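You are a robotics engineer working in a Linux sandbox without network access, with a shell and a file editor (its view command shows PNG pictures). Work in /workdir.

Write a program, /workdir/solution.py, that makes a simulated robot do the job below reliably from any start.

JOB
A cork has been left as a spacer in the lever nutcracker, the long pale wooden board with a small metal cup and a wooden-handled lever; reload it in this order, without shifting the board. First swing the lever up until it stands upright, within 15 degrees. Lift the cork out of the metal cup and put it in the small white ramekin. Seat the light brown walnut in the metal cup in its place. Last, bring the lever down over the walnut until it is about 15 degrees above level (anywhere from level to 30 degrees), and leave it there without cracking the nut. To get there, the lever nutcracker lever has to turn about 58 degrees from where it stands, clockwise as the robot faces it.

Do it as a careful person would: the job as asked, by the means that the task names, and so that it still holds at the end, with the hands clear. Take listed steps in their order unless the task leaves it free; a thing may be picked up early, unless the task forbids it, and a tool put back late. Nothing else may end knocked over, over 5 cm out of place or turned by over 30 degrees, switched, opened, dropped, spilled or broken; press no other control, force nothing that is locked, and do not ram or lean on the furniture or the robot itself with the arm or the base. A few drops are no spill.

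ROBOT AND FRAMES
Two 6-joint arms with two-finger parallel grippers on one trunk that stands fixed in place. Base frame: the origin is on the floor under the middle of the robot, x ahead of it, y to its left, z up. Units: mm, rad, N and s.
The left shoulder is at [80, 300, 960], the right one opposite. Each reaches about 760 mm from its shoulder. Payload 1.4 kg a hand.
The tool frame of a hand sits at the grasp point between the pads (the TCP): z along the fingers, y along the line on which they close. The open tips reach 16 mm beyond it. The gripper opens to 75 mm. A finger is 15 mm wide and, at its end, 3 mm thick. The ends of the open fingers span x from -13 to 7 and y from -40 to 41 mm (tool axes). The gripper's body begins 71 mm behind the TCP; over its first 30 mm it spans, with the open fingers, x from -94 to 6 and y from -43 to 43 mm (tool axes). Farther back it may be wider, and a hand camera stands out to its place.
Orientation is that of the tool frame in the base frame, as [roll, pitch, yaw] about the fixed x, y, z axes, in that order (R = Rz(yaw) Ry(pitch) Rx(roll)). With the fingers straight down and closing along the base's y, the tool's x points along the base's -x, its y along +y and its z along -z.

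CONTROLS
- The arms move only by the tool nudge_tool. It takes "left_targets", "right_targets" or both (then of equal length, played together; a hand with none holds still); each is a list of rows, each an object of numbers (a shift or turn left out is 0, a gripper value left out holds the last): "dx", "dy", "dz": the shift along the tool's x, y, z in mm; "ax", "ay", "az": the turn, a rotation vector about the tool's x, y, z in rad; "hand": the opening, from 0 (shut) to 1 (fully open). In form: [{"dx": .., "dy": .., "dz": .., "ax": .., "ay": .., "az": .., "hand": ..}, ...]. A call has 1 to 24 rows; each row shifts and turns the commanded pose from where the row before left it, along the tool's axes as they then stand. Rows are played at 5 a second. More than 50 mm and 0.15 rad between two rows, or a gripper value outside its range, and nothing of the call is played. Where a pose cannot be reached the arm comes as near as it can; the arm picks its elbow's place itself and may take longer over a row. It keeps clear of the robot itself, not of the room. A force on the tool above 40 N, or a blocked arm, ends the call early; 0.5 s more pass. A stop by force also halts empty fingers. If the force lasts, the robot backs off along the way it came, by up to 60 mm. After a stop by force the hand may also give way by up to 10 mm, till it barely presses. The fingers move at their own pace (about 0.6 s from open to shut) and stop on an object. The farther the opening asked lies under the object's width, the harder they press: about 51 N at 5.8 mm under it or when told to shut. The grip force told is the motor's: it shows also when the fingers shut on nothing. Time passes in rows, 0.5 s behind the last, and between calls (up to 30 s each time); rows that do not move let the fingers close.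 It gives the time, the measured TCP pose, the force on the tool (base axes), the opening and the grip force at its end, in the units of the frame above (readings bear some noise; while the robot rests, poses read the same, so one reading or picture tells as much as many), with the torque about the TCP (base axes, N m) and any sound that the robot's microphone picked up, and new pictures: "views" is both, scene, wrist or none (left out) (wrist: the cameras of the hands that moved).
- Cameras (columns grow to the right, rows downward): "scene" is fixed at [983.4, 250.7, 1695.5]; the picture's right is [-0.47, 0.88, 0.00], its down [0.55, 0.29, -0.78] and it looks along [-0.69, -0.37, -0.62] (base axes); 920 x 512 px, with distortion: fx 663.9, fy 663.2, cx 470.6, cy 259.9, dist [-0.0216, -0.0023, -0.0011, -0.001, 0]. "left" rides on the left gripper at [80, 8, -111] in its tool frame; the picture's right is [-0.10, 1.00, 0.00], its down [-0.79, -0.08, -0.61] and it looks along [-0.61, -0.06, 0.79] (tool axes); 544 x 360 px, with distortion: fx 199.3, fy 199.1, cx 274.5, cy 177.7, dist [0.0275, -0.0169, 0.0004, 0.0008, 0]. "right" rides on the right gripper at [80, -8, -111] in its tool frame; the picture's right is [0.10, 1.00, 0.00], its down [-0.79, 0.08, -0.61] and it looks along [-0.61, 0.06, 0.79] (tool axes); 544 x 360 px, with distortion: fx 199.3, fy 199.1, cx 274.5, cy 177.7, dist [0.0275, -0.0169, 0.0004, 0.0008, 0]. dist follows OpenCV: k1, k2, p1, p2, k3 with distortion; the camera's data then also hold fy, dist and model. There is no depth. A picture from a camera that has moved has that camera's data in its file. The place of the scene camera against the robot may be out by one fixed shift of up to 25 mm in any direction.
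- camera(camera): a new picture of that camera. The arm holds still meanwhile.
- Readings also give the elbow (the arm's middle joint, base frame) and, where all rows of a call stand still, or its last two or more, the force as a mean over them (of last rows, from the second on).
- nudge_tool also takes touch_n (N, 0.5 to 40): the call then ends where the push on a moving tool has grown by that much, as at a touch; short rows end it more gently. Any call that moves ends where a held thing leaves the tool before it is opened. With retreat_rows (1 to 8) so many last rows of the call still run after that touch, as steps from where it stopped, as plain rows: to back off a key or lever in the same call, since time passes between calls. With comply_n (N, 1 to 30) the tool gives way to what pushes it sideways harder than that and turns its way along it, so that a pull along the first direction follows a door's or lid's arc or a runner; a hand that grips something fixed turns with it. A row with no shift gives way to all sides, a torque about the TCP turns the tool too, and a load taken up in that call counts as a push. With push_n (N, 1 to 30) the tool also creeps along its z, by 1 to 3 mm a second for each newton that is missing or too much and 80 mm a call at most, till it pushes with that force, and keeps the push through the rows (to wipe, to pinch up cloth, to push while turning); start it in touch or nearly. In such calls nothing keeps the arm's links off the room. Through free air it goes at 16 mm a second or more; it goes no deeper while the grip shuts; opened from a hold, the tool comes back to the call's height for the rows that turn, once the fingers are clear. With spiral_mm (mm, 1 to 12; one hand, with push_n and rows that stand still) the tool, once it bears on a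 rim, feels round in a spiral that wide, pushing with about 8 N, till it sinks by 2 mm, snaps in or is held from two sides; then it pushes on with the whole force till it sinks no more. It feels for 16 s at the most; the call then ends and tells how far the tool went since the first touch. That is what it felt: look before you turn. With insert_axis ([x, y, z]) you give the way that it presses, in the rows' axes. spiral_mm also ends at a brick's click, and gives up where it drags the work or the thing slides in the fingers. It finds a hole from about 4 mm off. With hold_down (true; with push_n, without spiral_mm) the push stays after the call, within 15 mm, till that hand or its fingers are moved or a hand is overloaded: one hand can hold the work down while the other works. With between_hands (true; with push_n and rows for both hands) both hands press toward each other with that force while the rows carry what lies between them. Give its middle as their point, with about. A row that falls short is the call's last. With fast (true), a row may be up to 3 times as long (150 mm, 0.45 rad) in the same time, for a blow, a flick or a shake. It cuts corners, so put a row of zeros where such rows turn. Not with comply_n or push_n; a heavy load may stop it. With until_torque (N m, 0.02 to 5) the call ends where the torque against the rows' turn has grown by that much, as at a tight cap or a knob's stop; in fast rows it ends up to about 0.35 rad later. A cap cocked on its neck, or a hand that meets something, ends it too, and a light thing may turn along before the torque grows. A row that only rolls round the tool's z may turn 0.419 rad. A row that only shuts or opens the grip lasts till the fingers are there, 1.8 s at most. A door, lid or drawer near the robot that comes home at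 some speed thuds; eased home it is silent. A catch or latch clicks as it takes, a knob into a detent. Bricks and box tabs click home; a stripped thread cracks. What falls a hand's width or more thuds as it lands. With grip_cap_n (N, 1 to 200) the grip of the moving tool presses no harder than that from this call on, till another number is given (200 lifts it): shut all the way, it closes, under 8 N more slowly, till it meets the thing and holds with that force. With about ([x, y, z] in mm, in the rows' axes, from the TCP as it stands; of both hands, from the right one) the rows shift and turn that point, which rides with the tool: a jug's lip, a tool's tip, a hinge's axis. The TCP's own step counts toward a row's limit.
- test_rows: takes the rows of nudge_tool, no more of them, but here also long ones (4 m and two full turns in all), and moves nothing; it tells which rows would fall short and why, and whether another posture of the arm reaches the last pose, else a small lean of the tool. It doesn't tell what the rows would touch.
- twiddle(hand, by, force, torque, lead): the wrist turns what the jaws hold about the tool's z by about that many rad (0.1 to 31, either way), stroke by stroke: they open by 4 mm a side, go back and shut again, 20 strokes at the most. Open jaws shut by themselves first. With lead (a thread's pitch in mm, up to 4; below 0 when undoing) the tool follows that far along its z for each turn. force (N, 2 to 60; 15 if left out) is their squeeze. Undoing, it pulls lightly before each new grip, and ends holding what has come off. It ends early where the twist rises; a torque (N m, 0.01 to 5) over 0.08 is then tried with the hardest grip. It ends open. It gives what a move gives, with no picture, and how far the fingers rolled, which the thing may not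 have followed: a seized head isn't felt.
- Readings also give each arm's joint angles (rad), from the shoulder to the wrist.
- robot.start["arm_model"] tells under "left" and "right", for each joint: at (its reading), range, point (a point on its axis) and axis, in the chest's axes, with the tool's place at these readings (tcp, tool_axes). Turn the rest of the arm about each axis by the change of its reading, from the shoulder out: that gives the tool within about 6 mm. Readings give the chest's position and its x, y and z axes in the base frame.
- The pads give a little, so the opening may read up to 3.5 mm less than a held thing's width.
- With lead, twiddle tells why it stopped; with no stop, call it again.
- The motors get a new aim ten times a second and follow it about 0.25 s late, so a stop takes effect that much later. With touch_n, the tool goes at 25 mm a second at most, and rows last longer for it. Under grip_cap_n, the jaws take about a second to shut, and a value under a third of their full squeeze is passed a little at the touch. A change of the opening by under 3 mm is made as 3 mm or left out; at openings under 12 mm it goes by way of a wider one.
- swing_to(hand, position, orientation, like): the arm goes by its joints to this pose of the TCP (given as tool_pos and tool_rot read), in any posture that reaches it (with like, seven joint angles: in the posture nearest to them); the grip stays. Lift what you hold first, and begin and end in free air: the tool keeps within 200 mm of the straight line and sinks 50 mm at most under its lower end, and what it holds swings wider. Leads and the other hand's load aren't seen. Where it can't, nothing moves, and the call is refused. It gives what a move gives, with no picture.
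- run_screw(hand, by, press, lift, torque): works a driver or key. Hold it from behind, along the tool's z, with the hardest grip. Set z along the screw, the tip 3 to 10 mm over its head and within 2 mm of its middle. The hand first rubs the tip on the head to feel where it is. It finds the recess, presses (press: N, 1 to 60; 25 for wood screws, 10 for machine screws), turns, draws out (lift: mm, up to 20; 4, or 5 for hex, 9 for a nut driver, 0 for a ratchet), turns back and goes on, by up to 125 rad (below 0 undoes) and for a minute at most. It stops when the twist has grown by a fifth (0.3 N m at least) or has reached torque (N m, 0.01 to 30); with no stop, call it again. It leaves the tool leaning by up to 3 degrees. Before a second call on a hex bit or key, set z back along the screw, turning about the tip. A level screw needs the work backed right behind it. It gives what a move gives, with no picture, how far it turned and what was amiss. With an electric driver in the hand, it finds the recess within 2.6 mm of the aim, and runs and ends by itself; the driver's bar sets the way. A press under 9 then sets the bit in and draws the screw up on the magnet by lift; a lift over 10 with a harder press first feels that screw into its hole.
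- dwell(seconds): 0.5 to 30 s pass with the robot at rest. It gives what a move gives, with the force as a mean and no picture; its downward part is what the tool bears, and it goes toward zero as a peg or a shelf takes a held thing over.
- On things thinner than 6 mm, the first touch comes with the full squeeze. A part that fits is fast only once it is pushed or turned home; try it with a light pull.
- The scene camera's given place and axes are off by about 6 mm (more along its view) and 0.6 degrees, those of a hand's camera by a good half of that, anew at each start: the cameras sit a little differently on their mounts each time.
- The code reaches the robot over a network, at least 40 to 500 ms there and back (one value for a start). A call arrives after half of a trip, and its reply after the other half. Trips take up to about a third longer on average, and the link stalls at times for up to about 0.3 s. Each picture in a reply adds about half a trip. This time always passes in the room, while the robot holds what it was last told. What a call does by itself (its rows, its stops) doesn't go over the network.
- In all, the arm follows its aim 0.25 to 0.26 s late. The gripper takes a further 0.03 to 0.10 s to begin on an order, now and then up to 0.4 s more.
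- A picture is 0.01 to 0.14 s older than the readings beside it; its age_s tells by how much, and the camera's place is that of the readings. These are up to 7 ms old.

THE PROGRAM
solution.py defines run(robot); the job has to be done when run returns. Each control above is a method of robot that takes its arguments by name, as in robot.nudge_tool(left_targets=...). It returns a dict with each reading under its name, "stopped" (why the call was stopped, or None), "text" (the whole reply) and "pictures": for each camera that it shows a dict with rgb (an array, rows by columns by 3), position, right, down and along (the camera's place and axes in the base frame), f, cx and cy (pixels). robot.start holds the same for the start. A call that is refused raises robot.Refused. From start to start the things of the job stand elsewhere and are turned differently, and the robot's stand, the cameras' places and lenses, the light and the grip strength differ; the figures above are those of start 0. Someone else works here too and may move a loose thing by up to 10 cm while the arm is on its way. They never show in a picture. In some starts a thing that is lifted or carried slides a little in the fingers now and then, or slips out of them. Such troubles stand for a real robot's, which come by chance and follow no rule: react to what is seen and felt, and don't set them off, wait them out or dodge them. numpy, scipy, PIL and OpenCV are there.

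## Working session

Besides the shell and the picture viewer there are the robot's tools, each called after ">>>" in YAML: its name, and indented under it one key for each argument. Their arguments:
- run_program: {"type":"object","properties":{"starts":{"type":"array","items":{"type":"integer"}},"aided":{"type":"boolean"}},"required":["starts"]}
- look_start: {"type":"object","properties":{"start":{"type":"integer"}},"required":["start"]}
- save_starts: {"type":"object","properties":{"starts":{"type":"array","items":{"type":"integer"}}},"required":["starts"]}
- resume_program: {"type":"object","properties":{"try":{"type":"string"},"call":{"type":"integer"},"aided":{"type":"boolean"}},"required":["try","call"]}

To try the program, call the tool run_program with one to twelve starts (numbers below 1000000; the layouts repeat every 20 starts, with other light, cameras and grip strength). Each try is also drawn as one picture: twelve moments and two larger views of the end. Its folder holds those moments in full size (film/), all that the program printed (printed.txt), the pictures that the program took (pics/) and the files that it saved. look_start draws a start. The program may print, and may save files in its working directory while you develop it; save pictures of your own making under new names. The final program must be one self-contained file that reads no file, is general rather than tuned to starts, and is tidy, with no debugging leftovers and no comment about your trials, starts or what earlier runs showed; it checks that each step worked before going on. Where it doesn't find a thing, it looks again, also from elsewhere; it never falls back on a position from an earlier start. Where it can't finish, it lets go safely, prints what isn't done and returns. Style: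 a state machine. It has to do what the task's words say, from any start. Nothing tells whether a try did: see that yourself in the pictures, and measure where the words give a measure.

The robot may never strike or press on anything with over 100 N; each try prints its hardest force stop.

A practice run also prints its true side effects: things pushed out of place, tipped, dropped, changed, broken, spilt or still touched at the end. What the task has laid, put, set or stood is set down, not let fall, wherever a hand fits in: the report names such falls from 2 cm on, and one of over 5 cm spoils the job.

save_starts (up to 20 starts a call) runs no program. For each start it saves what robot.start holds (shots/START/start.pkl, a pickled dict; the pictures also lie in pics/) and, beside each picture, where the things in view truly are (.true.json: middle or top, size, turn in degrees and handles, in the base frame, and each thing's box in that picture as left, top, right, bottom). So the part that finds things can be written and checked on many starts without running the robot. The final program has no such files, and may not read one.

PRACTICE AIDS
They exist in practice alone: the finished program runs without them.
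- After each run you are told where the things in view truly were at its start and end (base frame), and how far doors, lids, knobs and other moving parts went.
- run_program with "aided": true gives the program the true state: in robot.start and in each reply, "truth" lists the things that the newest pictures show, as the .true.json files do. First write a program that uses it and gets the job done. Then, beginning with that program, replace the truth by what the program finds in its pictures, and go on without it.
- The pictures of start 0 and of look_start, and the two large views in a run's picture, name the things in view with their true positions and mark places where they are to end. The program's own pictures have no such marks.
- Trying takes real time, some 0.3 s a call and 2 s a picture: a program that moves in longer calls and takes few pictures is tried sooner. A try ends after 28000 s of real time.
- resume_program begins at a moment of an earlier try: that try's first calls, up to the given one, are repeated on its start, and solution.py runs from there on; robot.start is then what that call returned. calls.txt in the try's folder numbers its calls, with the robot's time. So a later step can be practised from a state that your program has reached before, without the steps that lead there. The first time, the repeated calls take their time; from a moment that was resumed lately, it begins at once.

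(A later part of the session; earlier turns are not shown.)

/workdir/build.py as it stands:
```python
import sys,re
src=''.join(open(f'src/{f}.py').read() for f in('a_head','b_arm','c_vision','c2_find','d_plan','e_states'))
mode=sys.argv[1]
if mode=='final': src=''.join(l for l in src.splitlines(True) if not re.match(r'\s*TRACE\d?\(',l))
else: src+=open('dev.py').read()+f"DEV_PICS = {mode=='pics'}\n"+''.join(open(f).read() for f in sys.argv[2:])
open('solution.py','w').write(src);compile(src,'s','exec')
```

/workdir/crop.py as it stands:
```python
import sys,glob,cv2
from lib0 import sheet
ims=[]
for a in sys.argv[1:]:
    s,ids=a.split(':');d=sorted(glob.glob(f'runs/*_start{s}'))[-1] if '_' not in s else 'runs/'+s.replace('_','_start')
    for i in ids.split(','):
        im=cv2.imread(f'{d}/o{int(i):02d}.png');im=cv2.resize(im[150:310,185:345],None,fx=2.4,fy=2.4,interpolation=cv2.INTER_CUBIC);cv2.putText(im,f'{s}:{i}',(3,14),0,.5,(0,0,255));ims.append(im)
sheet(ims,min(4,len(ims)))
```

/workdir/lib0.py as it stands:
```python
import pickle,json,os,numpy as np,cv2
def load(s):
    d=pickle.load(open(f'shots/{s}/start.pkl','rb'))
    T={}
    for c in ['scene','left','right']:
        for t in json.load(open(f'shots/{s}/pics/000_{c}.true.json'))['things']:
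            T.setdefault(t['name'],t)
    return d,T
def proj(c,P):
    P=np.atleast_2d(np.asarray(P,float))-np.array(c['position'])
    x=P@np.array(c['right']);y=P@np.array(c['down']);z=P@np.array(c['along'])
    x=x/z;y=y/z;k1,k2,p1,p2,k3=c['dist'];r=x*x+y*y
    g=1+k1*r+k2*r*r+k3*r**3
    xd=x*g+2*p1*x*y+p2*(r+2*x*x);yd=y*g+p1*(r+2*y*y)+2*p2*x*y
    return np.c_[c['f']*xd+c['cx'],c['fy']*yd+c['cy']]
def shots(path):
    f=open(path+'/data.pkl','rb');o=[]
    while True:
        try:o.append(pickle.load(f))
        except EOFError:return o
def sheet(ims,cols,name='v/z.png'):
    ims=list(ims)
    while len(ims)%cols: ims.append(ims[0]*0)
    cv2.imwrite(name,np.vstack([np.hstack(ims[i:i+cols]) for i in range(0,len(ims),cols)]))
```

>>> run_program:
  starts: [35,39,41,43]
  aided: true

```text
start 35: the program ran to its end; ended at 508 s after 283 calls; force stops 0; side effects: none; picture: runs/016_start35/film.png
truly, at the start (base frame, mm): lever nutcracker lever middle [560.0, 54.0, 1046.0], turned to -30.0 degrees (shut -95.0, open 6.0); bottle cork middle [560.0, -40.0, 955.0], turned 90.0 degrees; ramekin middle [581.0, 257.0, 933.0], turned -81.0 degrees; walnut middle [510.0, -240.0, 924.0], turned -13.0 degrees; nutcracker cup top [560.0, -40.0, 935.0], turned 180.0 degrees; lime middle [520.0, -332.0, 933.0], turned 90.0 degrees; lever nutcracker middle [560.0, 40.0, 945.0], turned 180.0 degrees; top baking drawer middle [587.0, 550.0, 781.0], slid to 0.0 (shut 0.0, open 430.0); juice glass middle [690.0, -342.0, 953.0], turned 90.0 degrees; bowl cupboard right door middle [390.0, -399.0, 511.0], turned to 0.0 degrees (shut 0.0, open 95.0); kitchen scale tare button middle [684.0, 495.0, 929.0], slid to -0.0 (shut 0.0, open 2.0);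 third baking drawer middle [586.0, 550.0, 636.0], slid to 0.0 (shut 0.0, open 430.0)
truly, at the end (base frame, mm): lever nutcracker lever middle [560.0, 70.0, 1009.0], turned to -14.8 degrees (shut -95.0, open 6.0); bottle cork middle [585.0, 255.0, 925.0], turned 80.0 degrees; ramekin middle [581.0, 257.0, 933.0], turned -81.0 degrees; walnut middle [563.0, -39.0, 949.0], turned 81.0 degrees; nutcracker cup top [560.0, -40.0, 935.0], turned 180.0 degrees; lime middle [520.0, -332.0, 933.0], turned 90.0 degrees; lever nutcracker middle [560.0, 40.0, 945.0], turned 180.0 degrees; juice glass middle [690.0, -342.0, 953.0], turned 90.0 degrees; hand coffee mill crank middle [801.0, 260.0, 1108.0], turned to -0.0 degrees (shut 0.0, open 360.0)
truly, parts that move: lever nutcracker lever turns from -95 (shut) to 6 (open) degrees: -30 at the start, -95 to -14.8 on the way, -14.8 at the end; top baking drawer slides from 0 (shut) to 430 (open) mm: 0 at the start, 0 to 0 on the way, 0 at the end; bowl cupboard right door turns from 0 (shut) to 95 (open) degrees: 0 at the start, 0 to 0 on the way, 0 at the end; kitchen scale tare button slides from 0 (shut) to 2 (open) mm: -0 at the start, -0 to -0 on the way, -0 at the end; third baking drawer slides from 0 (shut) to 430 (open) mm: 0 at the start, 0 to 0 on the way, 0 at the end; hand coffee mill crank turns from 0 (shut) to 360 (open) degrees: -0 at the start, -0 to -0 on the way, -0 at the end; lever orange press lever turns from -80 (shut) to 16 (open) degrees: -80 at the start, -80 to -80 on the way, -80 at the end
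PUT: slipped
PUT: slipped

start 39: the program ran to its end; ended at 579 s after 284 calls; force stops 0; side effects: none; picture: runs/016_start39/film.png
truly, at the start (base frame, mm): lever nutcracker lever middle [560.0, 130.0, 1046.0], turned to -29.9 degrees (shut -95.0, open 6.0); bottle cork middle [560.0, 36.0, 955.0], turned 90.0 degrees; ramekin middle [410.0, 258.0, 933.0], turned 130.0 degrees; walnut middle [388.0, -160.0, 924.0], turned 94.0 degrees; nutcracker cup top [560.0, 36.0, 935.0], turned 180.0 degrees; lime middle [520.0, -256.0, 933.0], turned 90.0 degrees; lever nutcracker middle [560.0, 116.0, 945.0], turned 180.0 degrees; bowl cupboard right door middle [390.0, -299.0, 511.0], turned to 0.0 degrees (shut 0.0, open 95.0); juice glass middle [690.0, -266.0, 953.0], turned 90.0 degrees; top baking drawer middle [587.0, 650.0, 781.0], slid to 0.0 (shut 0.0, open 430.0)
truly, at the end (base frame, mm): lever nutcracker lever middle [560.0, 145.0, 1009.0], turned to -15.1 degrees (shut -95.0, open 6.0); bottle cork middle [423.0, 253.0, 925.0], turned 80.0 degrees; ramekin middle [411.0, 258.0, 933.0], turned 130.0 degrees; walnut middle [565.0, 35.0, 950.0], turned 7.0 degrees; nutcracker cup top [560.0, 36.0, 935.0], turned -180.0 degrees; lime middle [520.0, -256.0, 933.0], turned 90.0 degrees; lever nutcracker middle [560.0, 116.0, 945.0], turned -180.0 degrees; juice glass middle [690.0, -266.0, 953.0], turned 90.0 degrees
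truly, parts that move: lever nutcracker lever turns from -95 (shut) to 6 (open) degrees: -29.9 at the start, -95 to -15.1 on the way, -15.1 at the end; bowl cupboard right door turns from 0 (shut) to 95 (open) degrees: 0 at the start, 0 to 0 on the way, 0 at the end; top baking drawer slides from 0 (shut) to 430 (open) mm: 0 at the start, 0 to 0 on the way, 0 at the end; hand coffee mill crank turns from 0 (shut) to 360 (open) degrees: -0 at the start, -0 to -0 on the way, -0 at the end; kitchen scale tare button slides from 0 (shut) to 2 (open) mm: -0 at the start, -0 to -0 on the way, -0 at the end; lever orange press lever turns from -80 (shut) to 16 (open) degrees: -80 at the start, -80 to -80 on the way, -80 at the end; bowl cupboard left door turns from 0 (shut) to 95 (open) degrees: 0 at the start, 0 to 0 on the way, 0 at the end
PUT: slipped
PUT: slipped

start 41: the program ran to its end; ended at 501 s after 288 calls; force stops 0; side effects: none; picture: runs/016_start41/film.png
truly, at the start (base frame, mm): lever nutcracker lever middle [560.0, 86.0, 1046.0], turned to -29.9 degrees (shut -95.0, open 6.0); bottle cork middle [560.0, -8.0, 955.0], turned 90.0 degrees; ramekin middle [646.0, 284.0, 933.0], turned 170.0 degrees; walnut middle [475.0, 32.0, 924.0], turned -92.0 degrees; nutcracker cup top [560.0, -8.0, 935.0], turned 180.0 degrees; top baking drawer middle [587.0, 450.0, 781.0], slid to 0.0 (shut 0.0, open 430.0); lever nutcracker middle [560.0, 72.0, 945.0], turned 180.0 degrees; bench cloth middle [498.0, 622.0, 911.0], its own corners [[607.0, 529.0, 911.0], [592.0, 726.0, 911.0], [394.0, 712.0, 911.0], [409.0, 515.0, 911.0]], 100% lying open; juice glass middle [690.0, -310.0, 953.0], turned 90.0 degrees; kitchen scale tare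 button middle [684.0, 395.0, 929.0], slid to -0.0 (shut 0.0, open 2.0); third baking drawer middle [586.0, 450.0, 636.0], slid to 0.0 (shut 0.0, open 430.0); medium mixing bowl middle [552.0, -327.0, 557.0], turned -94.0 degrees; bowl cupboard right door middle [390.0, -499.0, 511.0], turned to 0.0 degrees (shut 0.0, open 95.0); bowl cupboard left door middle [390.0, -101.0, 511.0], turned to 0.0 degrees (shut 0.0, open 95.0)
truly, at the end (base frame, mm): lever nutcracker lever middle [560.0, 101.0, 1009.0], turned to -15.1 degrees (shut -95.0, open 6.0); bottle cork middle [654.0, 284.0, 925.0], turned -89.0 degrees; ramekin middle [644.0, 282.0, 933.0], turned 172.0 degrees; walnut middle [559.0, -5.0, 949.0], turned -72.0 degrees; nutcracker cup top [560.0, -8.0, 935.0], turned -180.0 degrees; lime middle [520.0, -300.0, 933.0], turned 90.0 degrees; lever nutcracker middle [560.0, 72.0, 945.0], turned -180.0 degrees; juice glass middle [690.0, -310.0, 953.0], turned 90.0 degrees
truly, parts that move: lever nutcracker lever turns from -95 (shut) to 6 (open) degrees: -29.9 at the start, -94.4 to -15.1 on the way, -15.1 at the end; top baking drawer slides from 0 (shut) to 430 (open) mm: 0 at the start, 0 to 0 on the way, 0 at the end; kitchen scale tare button slides from 0 (shut) to 2 (open) mm: -0 at the start, -0 to -0 on the way, -0 at the end; third baking drawer slides from 0 (shut) to 430 (open) mm: 0 at the start, 0 to 0 on the way, 0 at the end; bowl cupboard right door turns from 0 (shut) to 95 (open) degrees: 0 at the start, 0 to 0 on the way, 0 at the end; bowl cupboard left door turns from 0 (shut) to 95 (open) degrees: 0 at the start, 0 to 0 on the way, 0 at the end; hand coffee mill crank turns from 0 (shut) to 360 (open) degrees: -0 at the start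, -0 to -0 on the way, -0 at the end
PUT: slipped
PUT: slipped

start 43: the program ran to its end; ended at 518 s after 282 calls; force stops 0; side effects: none; picture: runs/016_start43/film.png
truly, at the start (base frame, mm): lever nutcracker lever middle [510.0, -62.0, 1046.0], turned to -29.9 degrees (shut -95.0, open 6.0); bottle cork middle [510.0, -156.0, 955.0], turned 90.0 degrees; ramekin middle [483.0, 194.0, 933.0], turned -107.0 degrees; walnut middle [390.0, -213.0, 924.0], turned 132.0 degrees; nutcracker cup top [510.0, -156.0, 935.0], turned 180.0 degrees; lime middle [470.0, -448.0, 933.0], turned 90.0 degrees; kitchen scale tare button middle [634.0, 395.0, 929.0], slid to -0.0 (shut 0.0, open 2.0); bench cloth middle [448.0, 622.0, 911.0], its own corners [[557.0, 529.0, 911.0], [542.0, 726.0, 911.0], [344.0, 712.0, 911.0], [359.0, 515.0, 911.0]], 100% lying open; top baking drawer middle [537.0, 450.0, 781.0], slid to 0.0 (shut 0.0, open 430.0); juice glass middle [640.0, -458.0, 953.0], turned 90.0 degrees; coffee mill drawer middle [728.0, 230.0, 950.0], turned -90.0 degrees; lever nutcracker middle [510.0, -76.0, 945.0], turned 180.0 degrees
truly, at the end (base frame, mm): lever nutcracker lever middle [511.0, -48.0, 1012.0], turned to -16.1 degrees (shut -95.0, open 6.0); bottle cork middle [486.0, 193.0, 925.0], turned 80.0 degrees; ramekin middle [483.0, 194.0, 933.0], turned -107.0 degrees; walnut middle [512.0, -157.0, 949.0], turned 164.0 degrees; nutcracker cup top [512.0, -156.0, 935.0], turned -180.0 degrees; lever nutcracker middle [511.0, -76.0, 945.0], turned -180.0 degrees; lime middle [470.0, -448.0, 933.0], turned 90.0 degrees; hand coffee mill crank middle [751.0, 160.0, 1108.0], turned to -0.0 degrees (shut 0.0,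 open 360.0); kitchen scale tare button middle [634.0, 395.0, 929.0], slid to -0.0 (shut 0.0, open 2.0); juice glass middle [640.0, -458.0, 953.0], turned 90.0 degrees; coffee mill drawer middle [728.0, 230.0, 950.0], turned -90.0 degrees
truly, parts that move: lever nutcracker lever turns from -95 (shut) to 6 (open) degrees: -29.9 at the start, -94.3 to -16.1 on the way, -16.1 at the end; kitchen scale tare button slides from 0 (shut) to 2 (open) mm: -0 at the start, -0 to -0 on the way, -0 at the end; top baking drawer slides from 0 (shut) to 430 (open) mm: 0 at the start, 0 to 0 on the way, 0 at the end; hand coffee mill crank turns from 0 (shut) to 360 (open) degrees: -0 at the start, -0 to -0 on the way, -0 at the end; lever orange press lever turns from -80 (shut) to 16 (open) degrees: -80 at the start, -80 to -80 on the way, -80 at the end; third baking drawer slides from 0 (shut) to 430 (open) mm: 0 at the start, 0 to 0 on the way, 0 at the end; bowl cupboard left door turns from 0 (shut) to 95 (open) degrees: 0 at the start, 0 to 0 on the way, 0 at the end
PUT: slipped
PUT: slipped
```

```bash
cd /workdir && for s in 35 39 41 43; do echo "#### $s"; ./lg $s | sed -n '/===== PICK/,/===== LOWER/p' | grep -E "TROUBLE|  now|=====|match (cork|walnut)|ramekin None|\.\. cork|pick |put |gripped|down |released|mouth|REPLY" | sed -E 's/pinch \[[^]]*\] //; s/\[[-0-9., ]*\] cork=/cork=/' | cut -c1-150 | awk '!(/\.\. cork/ && $NF<0.3)' | uniq | head -52; done
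```

```text
#### 35
[119] ===== PICK
[119] pick cork [ 3.  -2.3] [  8. -inf] [ 2.1 -9.8]
[128] match cork [547.6 -35.7 953.6] 0.27
[133]     .. cork board [547.6 -33.9 950.4] 0.39
[133] match cork [547.6 -33.9 950.4] 0.39
[152] gripped left [ 3.6 -1.1  3.3] w 20.60 cork=[553.0, -37.0, 956.0]/9 walnut=[510.0, -240.0, 924.0]/22
[155] ===== PUT
[155] put 1.55 -inf
[158] TROUBLE drop cork [ 555.2  128.1 1018. ]
[162]   now 0.00 cork=[562.0, 164.0, 943.0]/90 walnut=[510.0, -240.0, 924.0]/22
[162] ===== RECOVER
[162] ===== SURVEY
[172] match walnut [ 511.7 -238.   921.7] 0.86
[185] mouth 0.75 257.16 0.00
[192]     .. cork counter [586.  195.  919.4] 0.33
[192]     .. cork board [532.4 138.3 942.2] 0.36
[192]     .. cork board [582.8 176.2 919.4] 0.61
[192]     .. cork board [562.1 165.1 939.6] 0.49
[192]     .. cork board [533.5 140.2 942.1] 0.38
[192]     .. cork board [558.6 -75.9 941.4] 0.61
[192]     .. cork board [593.8 -40.1 919.7] 0.51
[192]     .. cork board [545.6 154.7 942.5] 0.36
[192]     .. cork counter [507.8 -51.8 942. ] 0.42
[192]     .. cork board [517.7 -52.8 942.2] 0.34
[192]     .. cork board [562.2 165.1 939.6] 0.49
[192]     .. cork board [533.4 140.1 942.1] 0.38
[192] match cork [562.1 165.1 939.6] 0.49
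[192] ===== PICK
[192] pick cork [ 13.3 -13.6] [ 1.2 -inf] [  1.9 -23.3]
[229]     .. cork board [563.3 163.1 941.2] 0.65
[229] match cork [563.3 163.1 941.2] 0.65
[233]     .. cork board [563.  163.7 941.3] 0.62
[233] match cork [563.  163.7 941.3] 0.62
[247] gripped left [-0.1  0.2 -0.7] w 21.20 cork=[561.0, 164.0, 943.0]/90 walnut=[510.0, -240.0, 924.0]/22
[250] ===== PUT
[250] TROUBLE belief ramekin [-36.4  17.5   0. ]
[250] put 1.20 -inf
[253] match ramekin None 0.00
[253] ===== PUT
[253] put 1.20 -inf
[279] down left [0.9 0.  1.5] w 21.00 cork=[585.0, 256.0, 930.0]/90 walnut=[510.0, -240.0, 924.0]/22
[281] released left [0.7 0.5 0.7] w 29.00 cork=[585.0, 255.0, 925.0]/90 walnut=[510.0, -240.0, 924.0]/22
[291] mouth 0.75 254.65 7.42
[291] ===== PICK
[291] TROUBLE belief walnut [-63.4  64.5   0. ]
[291] pick walnut [14.3 15.5] [ 6.5 10.2] [ 9. 13.]
[299] match walnut None 0.00
[299] match walnut [ 510.1 -240.2  923.3] 0.89
[299] ===== PICK
[299] pick walnut [-33.4  15.5] [ 6.5 10.2] [-40.1  13. ]
[303] match walnut [ 508.9 -240.8  923.4] 0.89
[310] match walnut [ 508.8 -241.3  923.4] 0.89
#### 39
[133] ===== PICK
[133] pick cork [ 7.1 -1.4] [10.4 -1.9] [ 6.4 -2.1]
[146]     .. cork cup [561.3  36.3 951.7] 0.53
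[146] match cork [561.3  36.3 951.7] 0.53
[156]     .. cork cup [561.3  36.9 951.9] 0.59
[156] match cork [561.3  36.9 951.9] 0.59
[177] gripped left [0.1 0.2 5.6] w 20.70 cork=[560.0, 36.0, 955.0]/2 walnut=[388.0, -160.0, 924.0]/22
[182] ===== PUT
[182] TROUBLE drop cork [ 551.8   67.7 1002.6]
[188]   now 0.00 cork=[543.0, 87.0, 943.0]/90 walnut=[388.0, -160.0, 924.0]/22
[188] ===== RECOVER
[188] ===== SURVEY
[200] match walnut [ 390.9 -161.3  920.5] 0.93
[214] mouth 0.85 253.11 0.00
[218]     .. cork board [544.9  87.1 939.7] 0.71
[218]     .. cork board [542.4  86.1 940.4] 0.43
[218] match cork [544.9  87.1 939.7] 0.71
[218] ===== PICK
[218] pick cork [ 13.3 -44.5] [  4.6 -13.7] [  3.2 -53.4]
[229]     .. cork board [544.6  87.2 939.7] 0.60
[229] match cork [544.6  87.2 939.7] 0.60
[239]     .. cork board [544.   87.3 939.8] 0.49
[239] match cork [544.   87.3 939.8] 0.49
[249] gripped left [ 0.4  1.2 -0.2] w 21.40 cork=[545.0, 84.0, 943.0]/90 walnut=[388.0, -160.0, 924.0]/22
[253] ===== PUT
[253] TROUBLE belief ramekin [27.8 38.6  0. ]
[253] put 1.51 -inf
[258] match ramekin None 0.00
[258] ===== PUT
[258] put 1.79 -20.43
[288] down left [ 1.5 -0.1  2.5] w 21.10 cork=[424.0, 253.0, 927.0]/90 walnut=[388.0, -160.0, 924.0]/22
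[290] released left [ 1.1 -0.2  0.3] w 29.20 cork=[423.0, 253.0, 925.0]/90 walnut=[388.0, -160.0, 924.0]/22
[300] mouth 0.84 249.43 19.46
[300] ===== PICK
[300] TROUBLE belief walnut [ 62.6 -28.2   0. ]
[300] pick walnut [13.5 15.6] [ 9.7 -6.9] [11.9  5.9]
[307] match walnut None 0.00
[307] match walnut [ 398.3 -163.9  922. ] 0.82
[307] ===== PICK
[307] pick walnut [14.6 15.6] [ 9.6 -6.9] [12.1  5.7]
[313] match walnut [ 399.  -164.5  922. ] 0.88
[320] match walnut [ 400.2 -163.8  922. ] 0.87
[343] gripped left [ 2.3 -5.9  9.1] w 29.60 cork=[423.0, 253.0, 925.0]/90 walnut=[396.0, -170.0, 924.0]/23
[348] ===== PUT
[348] put 9.54 -13.87
[352] TROUBLE drop walnut [ 512.5   51.9 1007.2]
[358]   now 0.00 cork=[423.0, 253.0, 925.0]/90 walnut=[433.0, 5.0, 924.0]/22
[358] ===== RECOVER
[358] ===== SURVEY
[371] match walnut [437.4   8.  920.2] 0.98
[371] mouth 0.80 348.51 20.13
[371] ===== PICK
#### 41
[117] ===== PICK
[117] pick cork [ 4.9 -0.1] [ 6.1 -inf] [ 5.7 -7.1]
[126]     .. cork cup [561.6 -16.7 952.6] 0.58
[126] match cork [561.6 -16.7 952.6] 0.58
[135]     .. cork cup [561.4 -15.3 952.6] 0.41
[135] match cork [561.4 -15.3 952.6] 0.41
[148] gripped left [ 1.  -0.4  1. ] w 21.00 cork=[562.0, -8.0, 955.0]/2 walnut=[475.0, 32.0, 924.0]/22
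[152] ===== PUT
[152] put 5.59 -inf
[156] TROUBLE drop cork [ 585.3  278.4 1028. ]
[161]   now 0.00 cork=[568.0, 303.0, 921.0]/90 walnut=[475.0, 32.0, 924.0]/22
[161] ===== RECOVER
[161] ===== SURVEY
[170] match walnut [476.   31.5 922.1] 0.98
[186] mouth 0.62 254.57 0.00
[192]     .. cork counter [570.5 301.5 918.7] 0.96
[192]     .. cork counter [570.4 301.4 918.7] 0.96
[192]     .. cork counter [570.4 301.  918.7] 0.96
[192] match cork [570.4 301.  918.7] 0.96
[192] ===== PICK
[192] pick cork [11.9 -inf] [-2.1 -inf] [ 0.3 -inf]
[206]     .. cork counter [570.7 302.9 917.9] 0.80
[206] match cork [570.7 302.9 917.9] 0.80
[216]     .. cork counter [571.  302.7 917.8] 0.80
[216] match cork [571.  302.7 917.8] 0.80
[231] gripped left [-0.  -0.5  0. ] w 20.60 cork=[567.0, 303.0, 921.0]/90 walnut=[475.0, 32.0, 924.0]/22
[234] ===== PUT
[234] TROUBLE belief ramekin [-59.6  72.3   0. ]
[234] put -1.80 -inf
[239] match ramekin None 0.00
[239] ===== PUT
[239] put -2.50 -inf
[263] down left [ 0.6 -0.9  1. ] w 20.60 cork=[655.0, 281.0, 926.0]/91 walnut=[475.0, 32.0, 924.0]/22
[266] released left [1.6 0.1 1.5] w 28.70 cork=[654.0, 285.0, 925.0]/90 walnut=[475.0, 32.0, 924.0]/22
[275] mouth 0.63 252.88 7.65
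[275] ===== PICK
[275] TROUBLE belief walnut [ -8.6 -57.9   0. ]
[275] pick walnut [15.  14.8] [7.3 3.5] [9.9 6.2]
[282] match walnut None 0.00
[282] match walnut [474.   32.5 922.1] 0.80
[282] ===== PICK
[282] pick walnut [15.3 15.1] [7.2 3.5] [9.9 6.1]
[289] match walnut [475.7  34.1 922.1] 0.90
[297] match walnut [475.7  34.4 922.1] 0.89
[314] gripped left [ 0.1 -0.7 -0.8] w 33.60 cork=[654.0, 284.0, 925.0]/90 walnut=[474.0, 31.0, 924.0]/23
[317] ===== PUT
[317] put 6.99 -3.51
[324] TROUBLE drop walnut [ 516.3   -3.  1003.6]
[330]   now 0.00 cork=[654.0, 284.0, 925.0]/90 walnut=[479.0, -102.0, 924.0]/22
[330] ===== RECOVER
[330] ===== SURVEY
[341] match walnut [ 479.  -100.7  922.1] 0.94
#### 43
[124] ===== PICK
[124] pick cork [5.1 1.6] [ 9.2 -1.8] [ 2.5 -1.5]
[135]     .. cork cup [ 511.3 -154.9  954.3] 0.47
[135] match cork [ 511.3 -154.9  954.3] 0.47
[142] match cork None 0.00
[142]     .. cork cup [ 511.  -152.2  954.4] 0.35
[142]     .. cork cup [ 510.7 -151.9  954.4] 0.31
[142]     .. cork cup [ 510.6 -151.6  954.4] 0.31
[142] match cork [ 511.  -152.2  954.4] 0.35
[162] gripped left [-1.3  0.2  1.9] w 20.80 cork=[512.0, -155.0, 957.0]/1 walnut=[390.0, -213.0, 924.0]/22
[166] ===== PUT
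[166] put 2.31 -8.73
[170] TROUBLE drop cork [ 424.3  201.3 1036. ]
[174]   now 0.00 cork=[396.0, 204.0, 921.0]/90 walnut=[390.0, -213.0, 924.0]/22
[174] ===== RECOVER
[174] ===== SURVEY
[184] match walnut [ 395.1 -211.5  920.8] 0.94
[198] mouth 0.79 255.42 0.00
[204]     .. cork counter [ 633.1 -242.3  927.1] 0.48
[204]     .. cork counter [388.5 208.7 926.8] 0.36
[204]     .. cork board [ 468.5 -161.   939. ] 0.50
[204]     .. cork counter [396.  204.4 917.5] 0.81
[204] match cork [396.  204.4 917.5] 0.81
[204] ===== PICK
[204] pick cork [14.4  2.8] [  3.9 -12.8] [ 6.7 -3.7]
[223]     .. cork counter [395.7 204.9 917. ] 0.90
[223] match cork [395.7 204.9 917. ] 0.90
[227]     .. cork counter [394.9 204.4 917.1] 0.87
[227] match cork [394.9 204.4 917.1] 0.87
[243] gripped left [-0.2 -0.5  0.4] w 20.80 cork=[396.0, 204.0, 921.0]/90 walnut=[390.0, -213.0, 924.0]/22
[246] ===== PUT
[246] TROUBLE belief ramekin [43.8 50.5  0. ]
[246] put 2.05 -inf
[250] match ramekin None 0.00
[250] ===== PUT
[250] put 3.65 -19.15
[274] down left [-0.6 -0.7 -1.6] w 20.80 cork=[486.0, 192.0, 925.0]/90 walnut=[390.0, -213.0, 924.0]/22
[276] released left [-1.1 -0.2 -3.4] w 28.70 cork=[486.0, 193.0, 925.0]/90 walnut=[390.0, -213.0, 924.0]/22
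[284] mouth 0.80 246.77 16.87
[284] ===== PICK
[284] TROUBLE belief walnut [-41.5   7.5   0. ]
[284] pick walnut [14.5 15.6] [ 1.4 12.6] [ 8.4 15.4]
[292] match walnut None 0.00
[292] match walnut [ 391.2 -210.5  921. ] 0.86
[292] ===== PICK
[292] pick walnut [14.1 15.3] [ 1.4 12.6] [ 8.4 15.3]
[298] match walnut [ 391.8 -211.1  921. ] 0.90
[301] match walnut [ 392.4 -211.4  921. ] 0.90
[315] gripped right [-2.   1.5  0.3] w 32.30 cork=[486.0, 193.0, 925.0]/90 walnut=[387.0, -213.0, 924.0]/20
[319] ===== PUT
[319] TROUBLE drop walnut [ 377.2 -202.5  960.2]
[325]   now 0.00 cork=[486.0, 193.0, 925.0]/90 walnut=[376.0, -206.0, 924.0]/22
```

```bash
cd /workdir && for s in 35 43 41; do ./lg $s | sed -n '/===== PICK/,/===== PUT/p' | head -14 | grep -E "board|  o[0-9]|brown" | cut -c1-150; done; python crop.py 35:16,17,18,19 43:16,17 41:16,17 012_3:16,17 39:16,17
```

```text
[128] board left 0.71 28 [1.1 5.8 1.9] [-0.1  0.1 -0. ] lever 93.97
[128]     .. cork board [547.6 -35.7 953.6] 0.27
[128]     .. brown 0.80
[128]   o16 ERR pivot [-1.5 -2.4 -1.4] lever -0.97 cork [-10.4  -6.1  -1.3] ramekin [ 0.8 -3.6 -2. ] walnut [-3.6 -1.1 -2. ]
[133] board left 0.96 28 [-0.3  2.   1.7] [-0.   0.1  0.3] lever 93.47
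[133]     .. cork board [547.6 -33.9 950.4] 0.39
[133]     .. brown 0.77
[133]   o17 ERR pivot [-1.5 -2.4 -1.4] lever -0.97 cork [-10.8  -4.7  -4.6] ramekin [ 0.8 -3.6 -2. ] walnut [-3.6 -1.1 -2. ]
[135] board left 0.95 42 [-1.7 -8.  -3.1] [-1.5 -0.3  0.9] lever 93.76
[135]     .. brown 0.90
[135]   o16 ERR pivot [-0.1  2.7 -0.7] lever 0.70 cork [-1.3  2.5 -0.6] ramekin [-3.6  0.3 -0.2] walnut [ 5.3  1.6 -1.9]
[142] board left 1.00 38 [-1.3  1.2 -1.5] [-0.3  0.2  0.1] lever 93.46
[142]     .. brown 0.88
[126] board left 0.99 39 [ 3.1  0.7 -0.4] [-0.2  0.2  0.1] lever 93.09
[126]     .. brown 0.94
[126]   o16 ERR pivot [ 1.  -3.2 -2.6] lever -0.52 cork [ 1.3 -4.3 -2.4] ramekin [ 1.2 -3.  -3.7] walnut [-0.3 -2.7 -1.8]
[135] board left 0.96 36 [-0.5  0.6  0.9] [0.  0.2 0.1] lever 92.88
[135]     .. brown 0.94
[135]   o17 ERR pivot [ 1.  -3.2 -2.6] lever -0.52 cork [ 1.6 -4.3 -2.4] ramekin [ 1.2 -3.  -3.7] walnut [-0.3 -2.7 -1.8]
```

View /workdir/v/z.png

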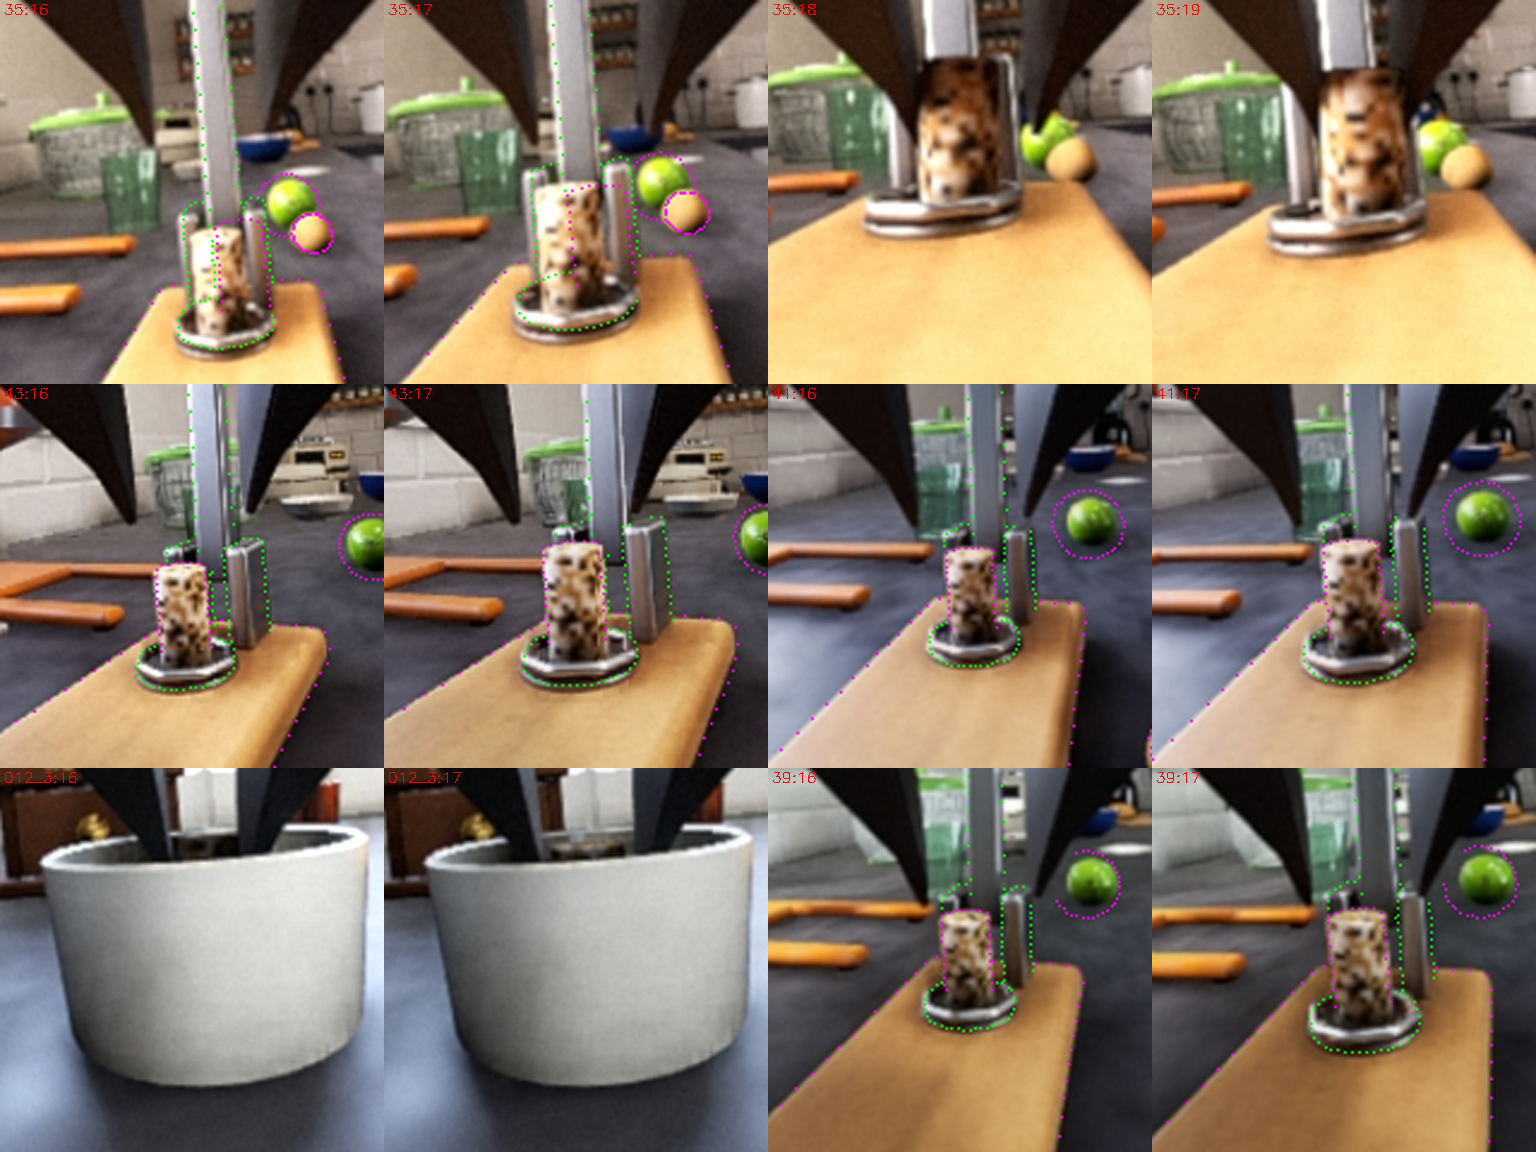

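```bash
cd /workdir && export OMP_NUM_THREADS=1 OPENBLAS_NUM_THREADS=1 && python build.py pics && cat > t_speck.py <<'E'
from t_replay import *
ims=[];ims2=[]
def speck(rgb):
    g=np.log(cv2.GaussianBlur(rgb.astype(np.float32),(0,0),.6).mean(-1)+25)
    return np.sqrt(np.maximum(cv2.cornerMinEigenVal(g,3,ksize=3),0))
for p,t,c in[('016_start35',128,(265,230)),('016_start35',133,(265,230)),('016_start43',142,(265,230)),('016_start35',229,(265,230)),('016_start35',192,(200,230)),('016_start39',218,(265,250)),('013_start8',136,(265,230)),('011_start17',268,(265,230)),('013_start8',432,(265,230)),('011_start17',161,(265,230))]:
    r=next(d[1] for d in shots('runs/'+p) if f"{d[1]['t']:.0f}"==str(t));k=[k for k in r['pictures'] if k!='scene'][0]
    rgb=np.array(r['pictures'][k]['rgb'],np.uint8)[::-1,::-1].copy();s=speck(rgb)
    cr=lambda im:cv2.resize(im[c[1]-75:c[1]+75,c[0]-75:c[0]+75],None,fx=2,fy=2,interpolation=cv2.INTER_CUBIC)
    ims.append(cr(rgb[...,::-1]));ims2.append(cr(cv2.cvtColor(np.uint8(np.clip(s/.06,0,1)*255),cv2.COLOR_GRAY2BGR)))
sheet(ims[:5]+ims2[:5]+ims[5:]+ims2[5:],5)
E
python t_speck.py
```

```text
(no output)
```

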